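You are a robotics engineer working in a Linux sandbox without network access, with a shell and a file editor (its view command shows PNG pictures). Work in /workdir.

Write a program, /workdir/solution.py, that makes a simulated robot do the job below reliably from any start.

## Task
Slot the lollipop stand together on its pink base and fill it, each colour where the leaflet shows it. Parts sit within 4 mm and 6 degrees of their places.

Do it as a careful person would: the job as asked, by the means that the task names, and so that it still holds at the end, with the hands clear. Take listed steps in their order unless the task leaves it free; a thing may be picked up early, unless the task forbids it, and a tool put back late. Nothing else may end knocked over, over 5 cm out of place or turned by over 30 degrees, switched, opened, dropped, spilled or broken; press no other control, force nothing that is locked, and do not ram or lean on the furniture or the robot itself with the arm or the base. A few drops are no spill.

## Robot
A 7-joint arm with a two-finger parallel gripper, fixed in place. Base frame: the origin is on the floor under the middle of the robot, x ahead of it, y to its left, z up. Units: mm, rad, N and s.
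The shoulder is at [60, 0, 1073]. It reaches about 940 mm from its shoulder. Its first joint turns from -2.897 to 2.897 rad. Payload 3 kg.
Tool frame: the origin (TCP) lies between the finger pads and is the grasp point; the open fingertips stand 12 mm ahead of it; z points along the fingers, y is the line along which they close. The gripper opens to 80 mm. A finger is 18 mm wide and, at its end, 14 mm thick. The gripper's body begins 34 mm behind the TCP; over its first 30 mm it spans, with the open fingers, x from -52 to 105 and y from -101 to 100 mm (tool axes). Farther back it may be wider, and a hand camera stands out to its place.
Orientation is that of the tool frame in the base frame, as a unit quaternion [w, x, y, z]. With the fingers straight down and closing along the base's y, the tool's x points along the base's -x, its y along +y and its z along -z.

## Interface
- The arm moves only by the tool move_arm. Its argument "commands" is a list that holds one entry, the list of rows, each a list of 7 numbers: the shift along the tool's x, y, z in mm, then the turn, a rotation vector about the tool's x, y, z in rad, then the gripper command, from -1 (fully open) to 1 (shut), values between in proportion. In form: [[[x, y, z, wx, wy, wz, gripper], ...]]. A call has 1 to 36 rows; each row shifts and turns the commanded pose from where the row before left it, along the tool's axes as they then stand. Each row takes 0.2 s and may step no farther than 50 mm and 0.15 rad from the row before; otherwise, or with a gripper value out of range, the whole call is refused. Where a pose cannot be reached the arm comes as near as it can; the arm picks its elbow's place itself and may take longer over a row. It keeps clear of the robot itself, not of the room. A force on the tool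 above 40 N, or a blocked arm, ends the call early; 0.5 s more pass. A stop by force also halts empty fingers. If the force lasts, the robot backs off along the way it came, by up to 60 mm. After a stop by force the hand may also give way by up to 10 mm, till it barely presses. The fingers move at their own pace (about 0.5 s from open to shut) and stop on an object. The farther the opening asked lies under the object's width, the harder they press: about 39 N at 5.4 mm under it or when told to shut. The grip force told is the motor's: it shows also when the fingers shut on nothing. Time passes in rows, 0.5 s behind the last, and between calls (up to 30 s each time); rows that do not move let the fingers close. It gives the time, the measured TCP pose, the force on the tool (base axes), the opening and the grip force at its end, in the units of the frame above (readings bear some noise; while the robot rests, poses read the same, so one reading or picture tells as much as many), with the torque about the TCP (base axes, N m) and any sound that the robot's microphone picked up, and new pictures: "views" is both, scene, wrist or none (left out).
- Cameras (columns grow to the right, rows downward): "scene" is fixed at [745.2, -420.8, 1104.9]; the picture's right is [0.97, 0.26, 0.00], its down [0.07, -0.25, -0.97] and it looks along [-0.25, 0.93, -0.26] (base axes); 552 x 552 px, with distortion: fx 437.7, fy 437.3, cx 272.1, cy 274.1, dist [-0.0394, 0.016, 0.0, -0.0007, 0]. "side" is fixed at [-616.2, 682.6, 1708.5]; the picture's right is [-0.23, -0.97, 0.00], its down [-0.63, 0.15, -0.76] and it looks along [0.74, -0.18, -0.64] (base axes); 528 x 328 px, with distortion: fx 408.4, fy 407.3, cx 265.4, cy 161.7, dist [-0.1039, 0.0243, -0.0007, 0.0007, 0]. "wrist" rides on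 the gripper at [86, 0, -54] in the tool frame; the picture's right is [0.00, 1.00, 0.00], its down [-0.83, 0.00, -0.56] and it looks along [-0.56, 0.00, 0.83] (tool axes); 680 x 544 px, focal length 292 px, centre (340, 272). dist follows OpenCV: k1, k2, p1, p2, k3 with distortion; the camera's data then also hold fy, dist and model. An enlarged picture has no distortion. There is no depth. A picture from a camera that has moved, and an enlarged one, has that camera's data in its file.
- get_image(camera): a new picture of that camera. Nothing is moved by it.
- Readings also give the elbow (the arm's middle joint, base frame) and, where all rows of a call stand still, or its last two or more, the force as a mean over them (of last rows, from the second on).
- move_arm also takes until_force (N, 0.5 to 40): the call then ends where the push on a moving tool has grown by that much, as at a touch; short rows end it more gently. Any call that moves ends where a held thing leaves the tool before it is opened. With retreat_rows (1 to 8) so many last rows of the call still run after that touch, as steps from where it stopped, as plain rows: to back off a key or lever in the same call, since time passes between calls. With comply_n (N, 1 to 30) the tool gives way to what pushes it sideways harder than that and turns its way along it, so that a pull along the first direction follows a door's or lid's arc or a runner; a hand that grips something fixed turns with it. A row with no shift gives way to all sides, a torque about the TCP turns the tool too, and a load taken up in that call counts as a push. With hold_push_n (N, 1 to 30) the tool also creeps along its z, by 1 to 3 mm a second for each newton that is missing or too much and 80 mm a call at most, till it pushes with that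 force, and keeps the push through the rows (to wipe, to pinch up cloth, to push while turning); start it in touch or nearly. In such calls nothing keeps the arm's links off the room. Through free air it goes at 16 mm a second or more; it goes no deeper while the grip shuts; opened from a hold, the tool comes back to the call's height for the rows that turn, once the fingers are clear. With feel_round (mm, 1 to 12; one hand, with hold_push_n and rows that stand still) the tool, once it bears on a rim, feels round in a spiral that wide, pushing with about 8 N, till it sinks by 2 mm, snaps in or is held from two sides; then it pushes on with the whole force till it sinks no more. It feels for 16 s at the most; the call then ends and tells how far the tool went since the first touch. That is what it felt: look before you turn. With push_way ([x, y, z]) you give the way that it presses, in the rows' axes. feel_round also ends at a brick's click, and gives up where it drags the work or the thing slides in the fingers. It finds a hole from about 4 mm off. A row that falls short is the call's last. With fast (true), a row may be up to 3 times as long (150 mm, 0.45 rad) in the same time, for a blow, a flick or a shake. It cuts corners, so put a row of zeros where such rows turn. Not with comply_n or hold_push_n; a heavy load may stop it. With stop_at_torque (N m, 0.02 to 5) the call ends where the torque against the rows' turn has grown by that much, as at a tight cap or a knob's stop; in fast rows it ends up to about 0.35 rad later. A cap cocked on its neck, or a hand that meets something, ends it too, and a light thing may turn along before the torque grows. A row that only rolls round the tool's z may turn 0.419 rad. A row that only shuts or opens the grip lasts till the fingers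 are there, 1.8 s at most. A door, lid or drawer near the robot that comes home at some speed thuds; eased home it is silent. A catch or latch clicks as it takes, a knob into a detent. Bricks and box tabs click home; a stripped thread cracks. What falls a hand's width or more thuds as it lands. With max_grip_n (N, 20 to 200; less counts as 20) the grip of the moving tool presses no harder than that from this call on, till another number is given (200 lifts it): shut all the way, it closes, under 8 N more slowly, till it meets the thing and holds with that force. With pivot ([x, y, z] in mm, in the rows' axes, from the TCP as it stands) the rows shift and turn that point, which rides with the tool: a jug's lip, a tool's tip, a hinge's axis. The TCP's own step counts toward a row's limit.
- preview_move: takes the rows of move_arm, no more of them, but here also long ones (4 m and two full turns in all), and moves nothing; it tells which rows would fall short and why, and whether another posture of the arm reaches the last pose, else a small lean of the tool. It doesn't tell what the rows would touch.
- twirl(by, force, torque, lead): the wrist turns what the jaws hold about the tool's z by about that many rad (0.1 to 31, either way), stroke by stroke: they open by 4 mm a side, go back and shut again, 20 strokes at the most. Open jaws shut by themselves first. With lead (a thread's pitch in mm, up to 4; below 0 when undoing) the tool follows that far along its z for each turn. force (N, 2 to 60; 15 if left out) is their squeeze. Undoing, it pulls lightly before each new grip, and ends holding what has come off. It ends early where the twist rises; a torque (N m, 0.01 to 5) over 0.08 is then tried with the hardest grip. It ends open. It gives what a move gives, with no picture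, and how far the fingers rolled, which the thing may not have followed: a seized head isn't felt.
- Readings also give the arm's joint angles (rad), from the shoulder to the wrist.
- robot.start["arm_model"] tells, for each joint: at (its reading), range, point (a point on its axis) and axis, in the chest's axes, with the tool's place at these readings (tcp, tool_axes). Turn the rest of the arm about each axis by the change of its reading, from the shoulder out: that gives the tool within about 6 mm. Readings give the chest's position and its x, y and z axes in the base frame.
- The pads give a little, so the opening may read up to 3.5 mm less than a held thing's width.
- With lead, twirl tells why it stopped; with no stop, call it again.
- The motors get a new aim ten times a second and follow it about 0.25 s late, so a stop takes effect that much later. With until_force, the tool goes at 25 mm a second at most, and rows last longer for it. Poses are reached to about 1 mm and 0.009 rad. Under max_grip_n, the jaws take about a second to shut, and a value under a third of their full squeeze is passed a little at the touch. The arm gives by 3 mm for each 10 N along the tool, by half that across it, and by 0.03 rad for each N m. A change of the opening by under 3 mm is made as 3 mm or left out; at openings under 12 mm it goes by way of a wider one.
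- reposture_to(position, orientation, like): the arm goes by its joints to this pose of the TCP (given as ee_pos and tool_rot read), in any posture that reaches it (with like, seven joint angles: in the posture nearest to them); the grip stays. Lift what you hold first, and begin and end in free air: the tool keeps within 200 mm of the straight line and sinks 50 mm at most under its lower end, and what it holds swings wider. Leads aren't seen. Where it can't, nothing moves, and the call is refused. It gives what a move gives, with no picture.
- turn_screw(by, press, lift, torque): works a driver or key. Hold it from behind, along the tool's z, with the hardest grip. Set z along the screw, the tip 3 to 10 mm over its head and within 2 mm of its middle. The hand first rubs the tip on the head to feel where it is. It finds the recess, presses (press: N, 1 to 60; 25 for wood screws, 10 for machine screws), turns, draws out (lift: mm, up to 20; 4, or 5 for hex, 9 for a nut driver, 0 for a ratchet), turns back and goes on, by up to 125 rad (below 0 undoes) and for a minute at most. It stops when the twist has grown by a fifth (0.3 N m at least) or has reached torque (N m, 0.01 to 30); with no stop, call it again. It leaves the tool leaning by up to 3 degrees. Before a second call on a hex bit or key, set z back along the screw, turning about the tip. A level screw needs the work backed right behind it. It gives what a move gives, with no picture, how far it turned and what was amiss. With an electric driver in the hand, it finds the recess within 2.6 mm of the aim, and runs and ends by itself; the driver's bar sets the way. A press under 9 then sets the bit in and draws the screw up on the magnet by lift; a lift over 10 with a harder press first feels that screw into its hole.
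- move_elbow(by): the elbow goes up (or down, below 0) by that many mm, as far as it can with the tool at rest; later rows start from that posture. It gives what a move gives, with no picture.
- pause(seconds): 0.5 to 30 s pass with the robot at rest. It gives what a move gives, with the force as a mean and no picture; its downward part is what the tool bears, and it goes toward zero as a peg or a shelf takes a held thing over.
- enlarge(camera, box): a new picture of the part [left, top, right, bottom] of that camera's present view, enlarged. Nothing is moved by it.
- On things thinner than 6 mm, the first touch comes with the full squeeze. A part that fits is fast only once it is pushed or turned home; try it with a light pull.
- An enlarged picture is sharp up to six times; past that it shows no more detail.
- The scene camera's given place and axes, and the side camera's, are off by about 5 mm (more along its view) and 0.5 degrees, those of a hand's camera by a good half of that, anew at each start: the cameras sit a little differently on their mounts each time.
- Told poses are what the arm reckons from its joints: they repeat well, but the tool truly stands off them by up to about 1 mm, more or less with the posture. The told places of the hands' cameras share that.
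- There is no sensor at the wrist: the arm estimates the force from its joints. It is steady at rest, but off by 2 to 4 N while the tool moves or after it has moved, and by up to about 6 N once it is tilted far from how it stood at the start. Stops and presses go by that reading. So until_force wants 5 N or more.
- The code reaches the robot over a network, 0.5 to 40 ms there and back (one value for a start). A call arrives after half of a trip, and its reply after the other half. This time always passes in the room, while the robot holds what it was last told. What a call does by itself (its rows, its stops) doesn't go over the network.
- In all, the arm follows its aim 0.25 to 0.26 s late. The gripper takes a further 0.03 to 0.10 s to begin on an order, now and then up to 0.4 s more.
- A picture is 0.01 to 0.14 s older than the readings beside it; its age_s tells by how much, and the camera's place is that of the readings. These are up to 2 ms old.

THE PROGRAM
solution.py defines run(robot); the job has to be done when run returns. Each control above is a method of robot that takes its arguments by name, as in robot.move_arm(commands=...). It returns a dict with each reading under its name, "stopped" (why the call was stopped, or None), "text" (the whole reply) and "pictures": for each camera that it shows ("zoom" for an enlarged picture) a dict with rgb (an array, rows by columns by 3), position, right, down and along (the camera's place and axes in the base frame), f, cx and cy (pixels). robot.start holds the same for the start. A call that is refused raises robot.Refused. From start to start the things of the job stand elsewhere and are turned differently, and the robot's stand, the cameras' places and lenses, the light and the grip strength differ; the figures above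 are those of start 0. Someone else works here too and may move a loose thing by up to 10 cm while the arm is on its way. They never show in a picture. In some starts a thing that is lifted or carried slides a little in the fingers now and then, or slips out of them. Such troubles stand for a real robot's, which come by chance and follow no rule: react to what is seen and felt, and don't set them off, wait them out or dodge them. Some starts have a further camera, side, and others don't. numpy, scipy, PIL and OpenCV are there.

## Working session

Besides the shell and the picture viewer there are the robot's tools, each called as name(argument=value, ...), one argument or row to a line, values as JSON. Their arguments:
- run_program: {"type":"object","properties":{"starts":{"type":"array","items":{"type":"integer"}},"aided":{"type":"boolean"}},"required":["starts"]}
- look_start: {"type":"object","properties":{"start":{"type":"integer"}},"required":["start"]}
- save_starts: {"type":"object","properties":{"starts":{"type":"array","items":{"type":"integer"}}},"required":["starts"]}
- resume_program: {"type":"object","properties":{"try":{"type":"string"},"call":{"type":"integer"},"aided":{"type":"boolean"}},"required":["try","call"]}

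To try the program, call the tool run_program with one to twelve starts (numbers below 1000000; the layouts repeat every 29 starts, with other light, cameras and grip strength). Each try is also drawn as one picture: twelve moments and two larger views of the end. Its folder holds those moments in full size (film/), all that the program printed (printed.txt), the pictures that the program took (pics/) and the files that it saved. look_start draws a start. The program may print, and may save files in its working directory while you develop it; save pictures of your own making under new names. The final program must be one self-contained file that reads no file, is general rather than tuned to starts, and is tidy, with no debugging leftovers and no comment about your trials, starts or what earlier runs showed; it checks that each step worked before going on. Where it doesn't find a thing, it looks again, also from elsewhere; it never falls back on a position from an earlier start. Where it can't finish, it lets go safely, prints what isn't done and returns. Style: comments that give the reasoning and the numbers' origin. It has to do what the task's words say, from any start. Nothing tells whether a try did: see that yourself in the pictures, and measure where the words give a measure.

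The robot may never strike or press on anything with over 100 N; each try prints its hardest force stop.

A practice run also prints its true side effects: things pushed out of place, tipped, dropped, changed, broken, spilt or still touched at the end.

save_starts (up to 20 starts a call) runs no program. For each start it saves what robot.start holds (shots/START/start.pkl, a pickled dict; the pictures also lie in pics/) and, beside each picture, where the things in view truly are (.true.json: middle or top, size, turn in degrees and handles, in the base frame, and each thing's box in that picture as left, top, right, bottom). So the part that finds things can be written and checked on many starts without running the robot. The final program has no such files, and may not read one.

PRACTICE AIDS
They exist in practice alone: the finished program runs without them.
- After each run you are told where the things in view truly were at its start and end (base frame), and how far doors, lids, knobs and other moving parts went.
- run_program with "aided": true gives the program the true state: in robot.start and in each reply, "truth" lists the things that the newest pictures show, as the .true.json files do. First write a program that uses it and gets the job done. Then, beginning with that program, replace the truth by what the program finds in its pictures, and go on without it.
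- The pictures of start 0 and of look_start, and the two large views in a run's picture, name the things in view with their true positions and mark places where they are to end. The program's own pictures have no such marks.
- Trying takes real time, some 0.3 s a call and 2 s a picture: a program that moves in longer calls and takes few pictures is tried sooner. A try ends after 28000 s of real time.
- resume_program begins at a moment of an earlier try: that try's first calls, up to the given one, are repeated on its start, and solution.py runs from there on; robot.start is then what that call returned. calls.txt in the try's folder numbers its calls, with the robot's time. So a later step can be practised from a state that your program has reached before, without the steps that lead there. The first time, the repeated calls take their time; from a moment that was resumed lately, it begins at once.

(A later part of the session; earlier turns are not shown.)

View /workdir/v/m.png

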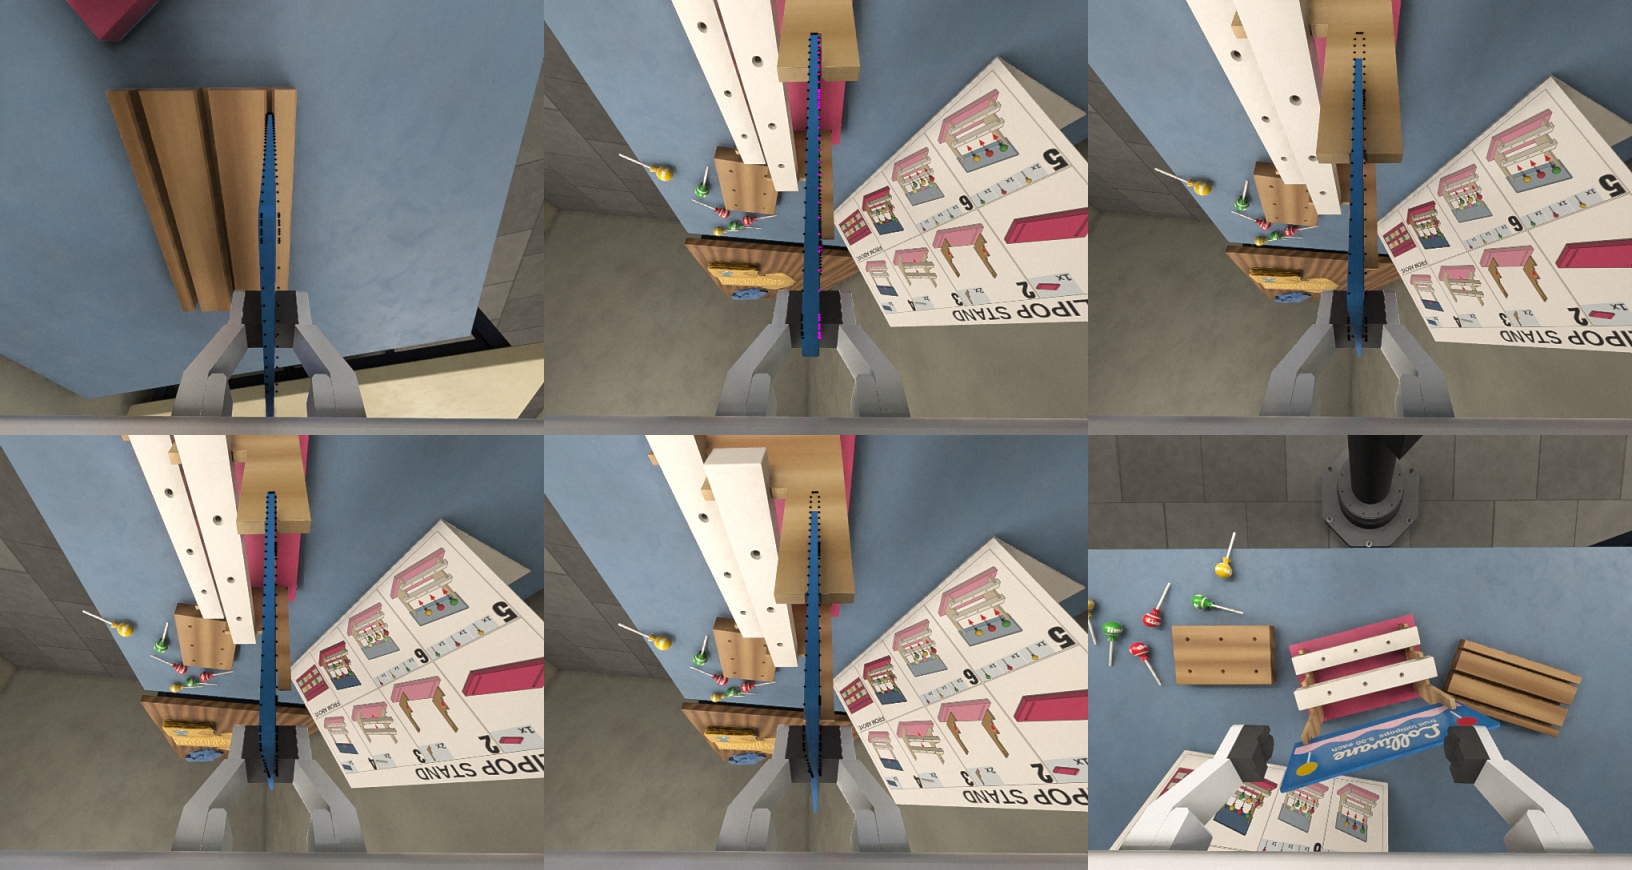

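```bash
cd /workdir; sed -n '/^class Scene/,/^def base_rays/p' src/e_finding.py | head -190; sed -n '/^class Fit/,/^def calibrate/p' src/d_vision.py; sed -n '/def picks/,/def ease_of/p' src/g_planning.py | head -70
```

```text
class Scene:
    """All that is known to be on the table."""

    def __init__(self):
        self.table_height, self.table_outline, self.things = 0.0, None, []

    def missing(self):
        return [shape.name for shape, count in KIT.items() if len(self.all(shape)) < count]

    def gone(self, thing, pose, views):
        """Whether the views look on where the thing would be in this pose, and show another colour there."""
        points, screens = carry(pose, thing.shape.inside), boxes_of(self.things, [thing])
        shown = sum(view.shows(points, screens).mean() for view in views)
        return shown > 0.6 and colour_share(views, points[None], thing.shape.colour, screens)[0] < 0.15

    def all(self, shape):
        return [thing for thing in self.things if thing.shape is shape]

    def from_edge(self, point):
        """How far inside the table's outline a point lies."""
        return cv2.pointPolygonTest(self.table_outline, (float(point[0]), float(point[1])), True)

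    def possible(self, thing, leeway=0):
        """Whether a thing can be there: over the table, not inside another, and, if a lollipop, not afloat."""
        bearers = self.all(HOLDER) if thing.shape in (SIDE, CARD) else []
        centres = carry(thing.pose, thing.shape.balls[:, :3])
        gaps = room_round(centres[:, None], np.zeros(1), boxes_of(self.things, bearers))
        if self.from_edge(thing.pose[:3, 3]) < -30:
            return False
        if isinstance(thing.shape, Lollipop):
            lies = min(gaps[0], centres[0, 2] - self.table_height) < BALL_RADIUS + 9 + leeway
            return gaps[0] > 6 and (lies or (thing.pose[2, 2] > 0.3 and gaps.min() < 5 + leeway))
        return np.mean(gaps < 4) < 0.08

    def locate(self, thing, views, shifts, turns):
        """Fits a thing. Far views tell little of height, so it is taken to lie on the table if that fits as well."""
        screens = boxes_of(self.things, [thing])
        fit = fit_things([thing], views, shifts, turns, screens)
        flat = Thing(thing.shape, lying(Thing(thing.shape, fit.pose), self.table_height))
        if isinstance(thing.shape, Lollipop) and np.all(np.less(apart(flat.pose, fit.pose), (15, 0.5))):
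            flat_fit = fit_things([flat], views, (3, 3, 0.5), (0.01, 0.01, 0.1), screens)
            return flat_fit if flat_fit.closeness > 0.85 * fit.closeness else fit
        return fit

    def add_best(self, shape, guesses, views, shifts, turns, count):
        """Fits the shape from each guess, and adds the best fits until there are count things of this shape."""
        screens, scored = boxes_of(self.things), []
        for guess in guesses:
            if self.possible(Thing(shape, guess), leeway=15):
                fit = self.locate(Thing(shape, guess), views, shifts, turns)
                if shape is RAIL and lacks_holes(fit.pose, views, screens):  # then it has rolled over
                    fit = max((self.locate(Thing(RAIL, rolled(fit.pose, k)), views, 4, 0.05) for k in (1, 2, 3)),
                              key=lambda other: other.closeness - lacks_holes(other.pose, views, screens))
                filled = colour_share(views, carry(fit.pose, shape.inside)[None], shape.colour, screens)[0]
                scored += [(fit.support + filled, fit)] if fit.good else []
        for score, fit in sorted(scored, key=lambda entry: -entry[0]):
            if score > shape.least_score and len(self.all(shape)) < count and self.possible(Thing(shape, fit.pose)):
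                again = self.locate(Thing(shape, fit.pose), views, shifts, turns)
                self.things.append(Thing(shape, max(fit, again, key=lambda fit: fit.support).pose))

    def plan(self, views, height):
        low, high = self.table_outline.min(0)[0], self.table_outline.max(0)[0]
        return Plan(views, (low + high) / 2, (high - low).max() / 2, self.table_height + height)

    def find_slabs(self, shape, colours, views, count):
        """Things that stand flat on the table and are oblong from above. Close views are left out: they can disagree
        with the far ones by 3 mm, which is many pixels to them."""
        views = [view for view in views if view.pose[2, 3] > self.table_height + 300]
        if views and len(self.all(shape)) < count:
            length, width, height = 2 * shape.boxes[0][1]
            tops = self.plan(views, height).matches(colours, rectangle(length, width),
                                                    rectangle(length + 40, width + 40))
            self.add_best(shape, [top @ shift(-height * Z) for top in tops], views, (6, 6, 0.5),
                          (0.003, 0.003, 0.05), count)

    def find_fallen(self, shape, views, count):
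        """A rail that has dropped may lie aslant on other things. Poses are drawn at random about each patch of its
        colour, and then ever closer about those that have the colour within them and not round them."""
        if len(self.all(shape)) >= count:
            return
        random, screens, half = np.random.default_rng(0), boxes_of(self.things), shape.boxes[0][1]
        known = boxes_of(thing for thing in self.things if thing.shape.colour == shape.colour)
        inside = np.array([[x, y, 0] for x in np.linspace(-0.95, 0.95, 9) for y in (-0.5, 0.5)]) * half
        outside = np.vstack([inside * [1, 4, 1], np.outer([-1.15, -1.1, 1.1, 1.15], half * X)])
        rays = [(view, view.at_height(middle, self.table_height + np.arange(10, 130, 10)))
                for view in views for area, middle, _ in blobs(view, shape.colour) if area > 300]
        seeds = [ray for view, ray in rays if self.from_edge(ray[0]) > 0 and view.shows(ray[:1], known)[0]]
        if not seeds:
            return
        best, spread = np.pad(np.vstack(seeds), ((0, 0), (0, 2))), np.array([15, 15, 8, 3, 0.3])
        for size in (6000, 2000, 1000, 1000):
            drawn = random.choice(best, size) + spread * random.normal(size=(size, 5))
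            poses = np.array([shift(place) for place in drawn[:, :3]])
            poses[:, :3, :3] = about(2, drawn[:, 3]) @ about(1, drawn[:, 4])
            within, beyond = (colour_share(views, carry_each(poses, points), shape.colour, screens)
                              for points in (inside, outside))
            order = np.argsort(beyond - within)
            best, spread = drawn[order[:40]], 0.7 * np.minimum(spread, [15, 15, 8, 0.2, 0.2])
        guesses = [rolled(poses[index] @ shift(-half * Z), k / 3) for k, index in enumerate(order[:18])]
        self.add_best(shape, guesses, views, 5, 0.1, count)

    def find_leaflet(self, views):
        """Only the sheet's foot lies in the table's plane: it is a white band with the table before it."""
        if not self.all(LEAFLET):
            feet = self.plan(views, 0).matches(["white"], rectangle(420, 30, 15), rectangle(480, 50, -5), True)
            self.add_best(LEAFLET, feet[:3], views, (10, 10, 1), (0.015, 0.015, 0.04), 1)

    def find_racked(self, shape, views, count):
        """Panels in the holder: slides the shape along each groove, either way round, to where its colour is."""
        for holder in self.all(HOLDER) if len(self.all(shape)) < count else []:
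            inside = shape.balls[shape.balls[:, 2] > 25, :3]
            high = shape.edges[(shape.edges[:, 2] > 45) & (shape.edges[:, 10] > 0.5)]
            outside = (high[:, :3] + 10 * high[:, 6:9]) * [1, 0, 1]
            guesses = []
            for groove in GROOVE_YS:
                poses = [holder.pose @ shift(x, groove, GROOVE_FLOOR) @ turn(angle * Z)
                         for x in range(-70, 71, 4) for angle in ((0, np.pi) if shape is SIDE else (0,))]
                within, beyond = (colour_share(views, carry_each(poses, points), shape.colour, boxes_of(self.all(CARD)))
                                  for points in (inside, outside))
                best = np.argmax(within - 0.5 * beyond)
                if within[best] > 0.08:  # views from straight above show little of a panel's face
                    guesses.append(poses[best])
            self.add_best(shape, guesses, views, (3, 3, 1), (0.035, 0.035, 0.02), count)

    def find_lollipops(self, colour, views, count):
        """Follows the ray through each patch of the colour to the height at which the other views show it too."""
        shape, screens, balls = LOLLIPOPS[colour], boxes_of(self.things), []
        if len(self.all(shape)) >= count:
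            return
        known = boxes_of(self.all(shape))
        rises = np.r_[BALL_RADIUS:190:3]
        for view in views:
            for area, middle, _ in blobs(view, colour, 5)[:12]:
                centres = view.at_height(middle, self.table_height + rises)
                sizes = np.pi * (view.focal * BALL_RADIUS / carry(inv(view.pose), centres)[:, 2]) ** 2
                likely = (area > 0.3 * sizes) & (area < 5 * sizes) & view.shows(centres, screens)
                likely &= room_round(centres[:, None], np.zeros(1), screens) > 8
                likely &= view.shows(centres[:1], known)  # else the patch is that of a lollipop already found
                if likely.any() and self.from_edge(centres[likely][-1]) > -150:
                    share = colour_share(views, centres[:, None] + shape.inside, colour, screens) * likely
                    share -= rises / 1500  # of heights that fit alike, the lowest is the likeliest
                    if share.max() > 0.3:
                        balls.append((share.max(), centres[np.argmax(share)]))
        centres = []
        for _, centre in sorted(balls, key=lambda ball: -ball[0]):
            if all(norm(centre - other) > 15 for other in centres) and self.from_edge(centre) > -30:
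                centres.append(centre)
        guesses = [shift(centre - 3 * way) @ swing(-Z, way)  # the wrapper's frill draws the patch towards the stick
                   for centre in centres[:6] for way in self.stick_ways(centre, views)]
        self.add_best(shape, guesses, views, 3, 0.1, count)

    def stick_ways(self, centre, views):
        """The likeliest directions of a ball's stick: those of a white line that is brighter than its two flanks."""
        ways = np.array([np.cos(dip) * level(angle) - np.sin(dip) * Z for dip in np.arange(-57, 91, 6) * DEG
                         for angle in np.arange(0, 360, 3 / max(np.cos(dip), 0.05)) * DEG])
        ways = ways[centre[2] + STICK_END * ways[:, 2] > self.table_height - 12]
        points = centre + ways[:, None] * np.linspace(STICK_START + 4, STICK_END - 4, 10)[:, None]
        total, seen = np.zeros(len(ways)), np.zeros(len(ways))
        for view in views:
            pixels, shown = view.project(points), view.shows(points, boxes_of(self.things))
            flank = unit(pixels[:, -1:] - pixels[:, :1])[..., ::-1] * [1, -1] * (
                7 * view.focal / norm(centre - view.pose[:3, 3]))
            white = [view.sample(pixels + aside * flank).min(2) for aside in (-1, -0.25, 0, 0.25, 1)]
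            ridge = np.max(white[1:4], 0) - np.maximum(white[0], white[4])
            total, seen = total + (np.clip(ridge, -0.02, 0.15) * shown).sum(1), seen + shown.sum(1)
        scores, chosen = total / (seen + 0.2 * seen.max() + 1), []
        for index in np.argsort(-scores)[:200]:
            if scores[index] > 0.4 * scores.max() and all(ways[index] @ way < np.cos(20 * DEG) for way in chosen):
                chosen.append(ways[index])
        return chosen[:3]

    def find_missing(self, views):
        """Large things come first, since they hide smaller ones and bear prints that look like them."""
        self.find_leaflet(views)
        self.find_slabs(HOLDER, ["wood", "blue"], views, 1)
        self.find_slabs(BLOCK, ["wood"], views, 1)
        self.find_racked(CARD, views, 1)
        self.find_racked(SIDE, views, 2)
        self.find_slabs(RAIL, ["white"], views, 2)
        self.find_fallen(RAIL, views, 2)
        for colour in FLAVOURS:
            self.find_lollipops(colour, views, 2)


def colour_share(views, points, colour, screens):
    """For each set of points (sets, points, 3), the share of their sightings that have the colour."""
    total, seen = np.zeros(len(points)), np.zeros(len(points))
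    for view in views:
        shown = view.shows(points, screens)
        total += (likeness(view.sample(view.project(points)), colour) * shown).sum(1)
class Fit:
    """Finds the values, in units of their spread, at which the expected edges lie best on the seen ones.

    arrange(values) gives the pose of each of the shapes, and may also set the camera's offset. support is the share
    of the expected edges that were seen, for the direction of motion in which that share is least: a rail that has
    slid along itself fails by its ends. colour is the share of the seen outline with the right colour inside.
    """

    def __init__(self, shapes, views, arrange, count, screens=()):
        self.values, self.share, self.support, self.colour, self.samples = np.zeros(count), 0.0, 0.0, 0.0, 0
        self.closeness, self.seen = 0.0, 0
        for widest, starts in ((60, 40), (12, 8), (2.5, 1)):
            poses = arrange(self.values)
            sightings = []
            for index, view in itertools.product(range(len(shapes)), views):
                others = [b for k, shape in enumerate(shapes) if k != index for b in moved(poses[k], shape.boxes)]
                sighting = Sighting(view, shapes[index], poses[index], [*screens, *others])
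                if len(sighting.places):
                    sightings.append((index, sighting))
            self.samples = sum(len(s.places) for _, s in sightings)
            if self.samples < 15:
                self.share = self.support = 0.0
                break
            slopes = self.slopes(sightings, arrange)
            for (_, sighting), slope in zip(sightings, slopes):
                sighting.search(np.clip(2.5 * norm(slope, axis=1) + 2, 0, widest))
            self.settle([s for _, s in sightings], np.vstack(slopes), starts, widest)
        self.poses = arrange(self.values)

    def slopes(self, sightings, arrange):
        """How far each edge sample moves across its edge for a unit of each value."""
        columns = []
        for nudge in np.eye(len(self.values)) * 0.01:
            poses = arrange(self.values + nudge)
            columns.append([s.offsets(inv(s.view.pose) @ poses[index]) / 0.01 for index, s in sightings])
        return [np.stack(of_sighting, 1) for of_sighting in zip(*columns)]

    def settle(self, sightings, slopes, starts, widest):
        """From several starts at once: share each sample among its steps, solve, and narrow the sharing."""
        steps, strengths, coloured, on_outline = (np.concatenate([getattr(s, name) for s in sightings])
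                                                  for name in ("steps", "strengths", "coloured", "on_outline"))
        identity = np.eye(len(self.values))
        changes = np.random.default_rng(0).normal(size=(starts, len(identity))) * (np.arange(starts) > 0)[:, None]
        alike = max(1, len(steps) / 60)  # neighbouring samples err alike, so they count as about 60 in all
        first = np.clip(0.5 * np.median(norm(slopes, axis=1)), 1, widest / 3)
        for width in np.r_[np.geomspace(first, 0.6, 9), 0.6, 0.6]:
            errors = steps - (changes @ slopes.T)[:, :, None]
            pull = strengths * np.exp(-0.5 * (errors / width) ** 2)
            share = pull / (pull.sum(2, keepdims=True) + 0.15) / (alike * width ** 2)
            normal = (slopes.T * share.sum(2)[:, None, :]) @ slopes + identity
            wanted = (share * errors).sum(2) @ slopes - (self.values + changes)
            changes = changes + np.linalg.solve(normal, wanted[..., None])[..., 0]
        best = np.argmax(pull.max(2).sum(1) / alike - 0.15 * ((self.values + changes) ** 2).sum(1))
        self.values, self.closeness = self.values + changes[best], pull[best].max(1).mean()
        matched = (np.abs(errors[best]) < 1.3) & (strengths > 0.12)
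        seen, due = matched.any(1), matched.any(1) | on_outline  # a crease may be lit so evenly that it does not show
        told, possible = (slopes[k].T @ slopes[k] + 4 * alike * identity for k in (seen, due))
        self.seen, self.share = seen.sum(), seen.sum() / max(due.sum(), 1)
        self.support = min(np.linalg.eigvals(inv(possible) @ told).real.min(), self.share)
        self.colour = (coloured * matched).max(1)[on_outline].sum() / max((seen & on_outline).sum(), 1)

    @property
    def pose(self):
        return self.poses[0]

    @property
    def good(self):
        return self.support > 0.42 and self.support * self.colour > 0.14


def fit_things(things, views, shifts, turns, screens=(), frame=None):
    """Fits things as one body that may be off by about shifts (mm) and turns (rad) along and about a frame's axes."""
    frame = shift(things[0].middle) if frame is None else frame
    spread = np.r_[np.broadcast_to(shifts, 3), np.broadcast_to(turns, 3)]
    local = [inv(frame) @ thing.pose for thing in things]

    def arrange(values):
        change = frame @ shift((values * spread)[:3]) @ turn((values * spread)[3:])
        return [change @ pose for pose in local]

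    return Fit([thing.shape for thing in things], views, arrange, 6, screens)


def calibrate(camera, base, views):
    def picks(self, thing, grips):
        """The grips for which the hand has room. A thing that lies under another is taken only if need be."""
        lifted = spread_over([raised(thing.pose, height) for height in (3, 6, 10, 15)], thing.shape.balls)
        covered = room_round(*lifted, boxes_of(t for t in self.things if isinstance(t.shape, Part))).min() < -1.5
        rise = self.rise_for(thing.shape, thing.pose)
        return cheapest(self.for_hand(tool, width, rise, cost + 3 * covered) for cost, tool, width in grips)

    def transfer(self, thing, picks, goals, bound=IMPOSSIBLE):
        """The best of the picks for bringing the thing to a goal, with the cost of the whole."""
        best = Reach()
        for pick in picks:
            pick = self.for_arm(pick) if pick.cost < bound else pick
            if pick.cost < bound:
                hold = inv(pick.tool) @ thing.pose
                drop = self.delivery(thing.shape, hold, pick.width, goals, pick.laden, bound - pick.cost)
                total = pick.cost + drop.cost
                if total < bound:
                    best, bound = pick._replace(cost=total), total - 0.3  # a smaller gain is not worth the search
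        return best

    def ease_of(self, shape, goal):
```

```bash
cd /workdir && ls && wc -l src/*.py && awk 'length>120{print FILENAME": "FNR": "$0}' src/*.py && cat mk.sh
```

```text
__pycache__
cr.py
crop.py
dev
ed.py
ends
mk.sh
pics
runs
shots
show.py
solution.py
src
start0
summ.sh
tools.py
v
   146 src/a_geometry.py
   144 src/b_kinematics.py
   203 src/c_shapes.py
   210 src/d_vision.py
   288 src/e_finding.py
   111 src/f_arm.py
   341 src/g_planning.py
   142 src/h_stand.py
   575 src/i_job.py
  2160 total
src/h_stand.py: 7: # A lollipop ends against a wall of its hole, with its middle 3 mm off. The slanting hand pushes the rails to the back of
src/h_stand.py: 75:         """A side no longer rights itself from 2.4 degrees on. A lollipop can tip to the back, or roll from the middle of
#!/bin/sh
cd /workdir; cat src/*.py > solution.py; [ "$1" = final ] || cat dev/overlay.py >> solution.py; python3 -m py_compile solution.py
```

```bash
cd /workdir && cat src/h_stand.py
```

```text
# ---------------------------------------------------------------------------------------------------------------------
# The stand. Its frame is the base's: seen from the front, x runs to the right and y to the back.
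# ---------------------------------------------------------------------------------------------------------------------

SLOT_FLOOR = BASE_HEIGHT - SLOT_DEPTH
FULCRUM = shift((HOLE_DEPTH / 2 - STICK_END) * Z)  # the point of its stick about which a lollipop tips in its hole
# A lollipop ends against a wall of its hole, with its middle 3 mm off. The slanting hand pushes the rails to the back of
# their play, 1.2 mm off, so a lollipop is let go leaning most of the way to the front, where the two do not add up.
FULL_LEAN, FORWARD_LEAN = 5 * DEG, 3.2 * DEG


class Place:
    """Where a part belongs, the places that bear it, and the thing that sits there."""

    def __init__(self, name, shape, pose, bearers):
        self.name, self.shape, self.pose, self.bearers, self.thing = name, shape, pose, bearers, None
        self.searches_left, self.pushes_left, self.nudges_left = 2, 5, 4  # to find its thing, free it, set it straight
        self.put_off_at = None  # how many places were empty when this one was last put off
        self.given_up = False


class Stand:
    def __init__(self, base, rows):
        """places are in the order of the leaflet's steps."""
        self.base, self.rest = base, base.pose
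        sides = [Place(name + " side", SIDE, shift(x, 0, SLOT_FLOOR) @ turn(np.pi / 2 * Z), [])
                 for name, x in (("left", -SLOT_X), ("right", SLOT_X))]
        rails = [Place(name + " rail", RAIL, shift(0, y, SLOT_FLOOR + height - RAIL_NOTCH), sides)
                 for name, (y, height) in zip(("back", "front"), SEATS)]
        self.card = Place("header card", CARD, shift(0, FORK_X, SLOT_FLOOR + FORK_FLOOR - CARD_NOTCH), sides)
        holes = [Place(f"{colour} lollipop in the {rail.name}", LOLLIPOPS[colour],
                       rail.pose @ shift(x, 0, RAIL_HEIGHT - HOLE_DEPTH + STICK_END), [rail])
                 for rail, row in zip(rails, rows)  # the far end of a row first, so that the hand need not reach over
                 for x, colour in sorted(zip(HOLE_XS, row), key=lambda hole: -norm(carry(base.pose, hole[0] * X)))]
        self.places = [*sides, *rails[::-1], self.card, *holes]  # the low rail first: it spaces the sides

    @property
    def things(self):
        return [self.base] + [place.thing for place in self.places if place.thing]

    def due(self, place):
        """The pose that a part has in a stand without play."""
        return self.base.pose @ place.pose

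    def opening(self, place):
        """The pose in which a part meets its bearers as they stand: a side can lean by 4 degrees in its slot."""
        due = self.due(place)
        foot = carry(due, place.shape.feet.mean(0) + RAIL_NOTCH * Z)
        offsets = [carry(bearer.thing.pose @ inv(self.due(bearer)), foot) - foot for bearer in place.bearers]
        return shift(np.mean(offsets, 0) * [1, 1, 0]) @ due if offsets else due

    def empty(self):
        """The places that are still to be filled."""
        return [place for place in self.places if not place.thing and not place.given_up]

    def put_off(self, place, why):
        """Lets the other holes go first, and gives this one up once that fills none. A panel or rail cannot wait."""
        if not isinstance(place.shape, Lollipop):
            raise Stuck(why)
        left = len(self.empty())
        place.given_up, place.put_off_at = left in (1, place.put_off_at), left
        print("Not finished:" if place.given_up else "Left for later:", why)
        self.places.remove(place)
        self.places.append(place)

    def coming(self, place):
        """Stand-ins for the parts that will have been added by the time this place is filled."""
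        return [Thing(other.shape, self.due(other)) for other in self.empty()[:self.empty().index(place)]]

    def lean(self, place):
        """How far a lollipop's ball stands to the right of its hole and behind it."""
        return (place.thing.pose - self.opening(place))[:3, 3] @ self.base.pose[:3, :2]

    def leans(self, place):
        """A side no longer rights itself from 2.4 degrees on. A lollipop can tip to the back, or roll from the middle of
        the front wall towards a corner, and passes 6 degrees once its ball has gone 4 mm that way."""
        if isinstance(place.shape, Lollipop):
            aside, behind = self.lean(place)
            return abs(aside) > 2.5 or behind > 0
        return place.shape is SIDE and abs(place.thing.pose[:3, 2] @ self.base.pose[:3, 0]) > 1.2 * DEG

    def to_straighten(self):
        """Sides at once, but lollipops, which keep rolling, only when all else is done."""
        return [place for place in self.places if place.thing and place.nudges_left and self.leans(place)
                and (place.shape is SIDE or not self.empty())]

    def shift_to(self, pose):
        change = pose @ inv(self.base.pose)
        for thing in self.things:
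            thing.pose = change @ thing.pose

    def fit(self, views, scene):
        """Brings the poses of base, sides and rails up to date. False if the stand is not seen where it was."""
        self.shift_to(self.rest)
        places = [place for place in self.places if place.thing and place.shape in (SIDE, RAIL)]
        frame = [self.base] + [place.thing for place in places]
        whole = np.array([1.5, 1.5, 1, 0.003, 0.003, 0.008])

        def arrange(values):
            base = self.rest @ shift((values[:6] * whole)[:3]) @ turn((values[:6] * whole)[3:])
            return [base] + [base @ place.pose @ (shift(0.4 * a, 0.3 * b, 0) @ turn(0.03 * c * X) if place.shape is SIDE
                                                  else shift(1.5 * a, 0.5 * b, 0.4 * c))
                             for place, (a, b, c) in zip(places, values[6:].reshape(-1, 3))]

        fit = Fit([thing.shape for thing in frame], views, arrange, 3 + 3 * len(frame), boxes_of(scene.things, frame))
        if fit.share > 0.5:
            self.shift_to(fit.pose)
            for thing, pose in zip(frame, fit.poses):
                thing.pose = pose
        return fit.share > 0.5

    def find(self, views, scene):
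        """Looks for the stand all about the place where it stood."""
        first = self.rest
        tops = scene.plan(views, BASE_HEIGHT).matches(["pink"], rectangle(236, 156), rectangle(276, 196))
        for guess in [first] + [nearest_alike(BASE, raised(top, -BASE_HEIGHT), first) for top in tops[:1]]:
            self.shift_to(guess)
            self.rest = fit_things(self.things, views, (6, 6, 0.3), (0.001, 0.001, 0.05),
                                   boxes_of(scene.things, self.things)).pose
            if self.fit(views, scene):
                return
        self.rest = first
        self.shift_to(first)

    def sits(self, place, views, scene):
        """Whether a part that was let go has its feet home and leans only by its play. None if it is not seen well."""
        thing, screens = place.thing, boxes_of(scene.things, [place.thing])
        fit = fit_things([thing], views, 2, 0.04, screens)
        if fit.support < 0.7 and isinstance(place.shape, Lollipop):  # it may have tipped against another wall
            tipped = [self.opening(place) @ FULCRUM @ turn(6 * DEG * level(angle * DEG)) @ inv(FULCRUM)
                      for angle in range(0, 360, 45)]
            fit = max(fit, *(fit_things([Thing(place.shape, pose)], views, 2, 0.04, screens) for pose in tipped),
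                      key=lambda other: other.seen * other.closeness * (1.3 if other is fit else 1))
        if scene.gone(thing, fit.pose, views) or (fit.samples > 60 and fit.share < 0.35):
            return False
        if not fit.good:
            return None
        goal, thing.pose = nearest_alike(place.shape, self.opening(place), fit.pose), fit.pose
        off = np.abs(carry(fit.pose, place.shape.feet) - carry(goal, place.shape.feet))
        return bool(np.all(off < np.maximum([4, 4, 0], place.shape.home)) and apart(fit.pose, goal)[1] < 12 * DEG)
```

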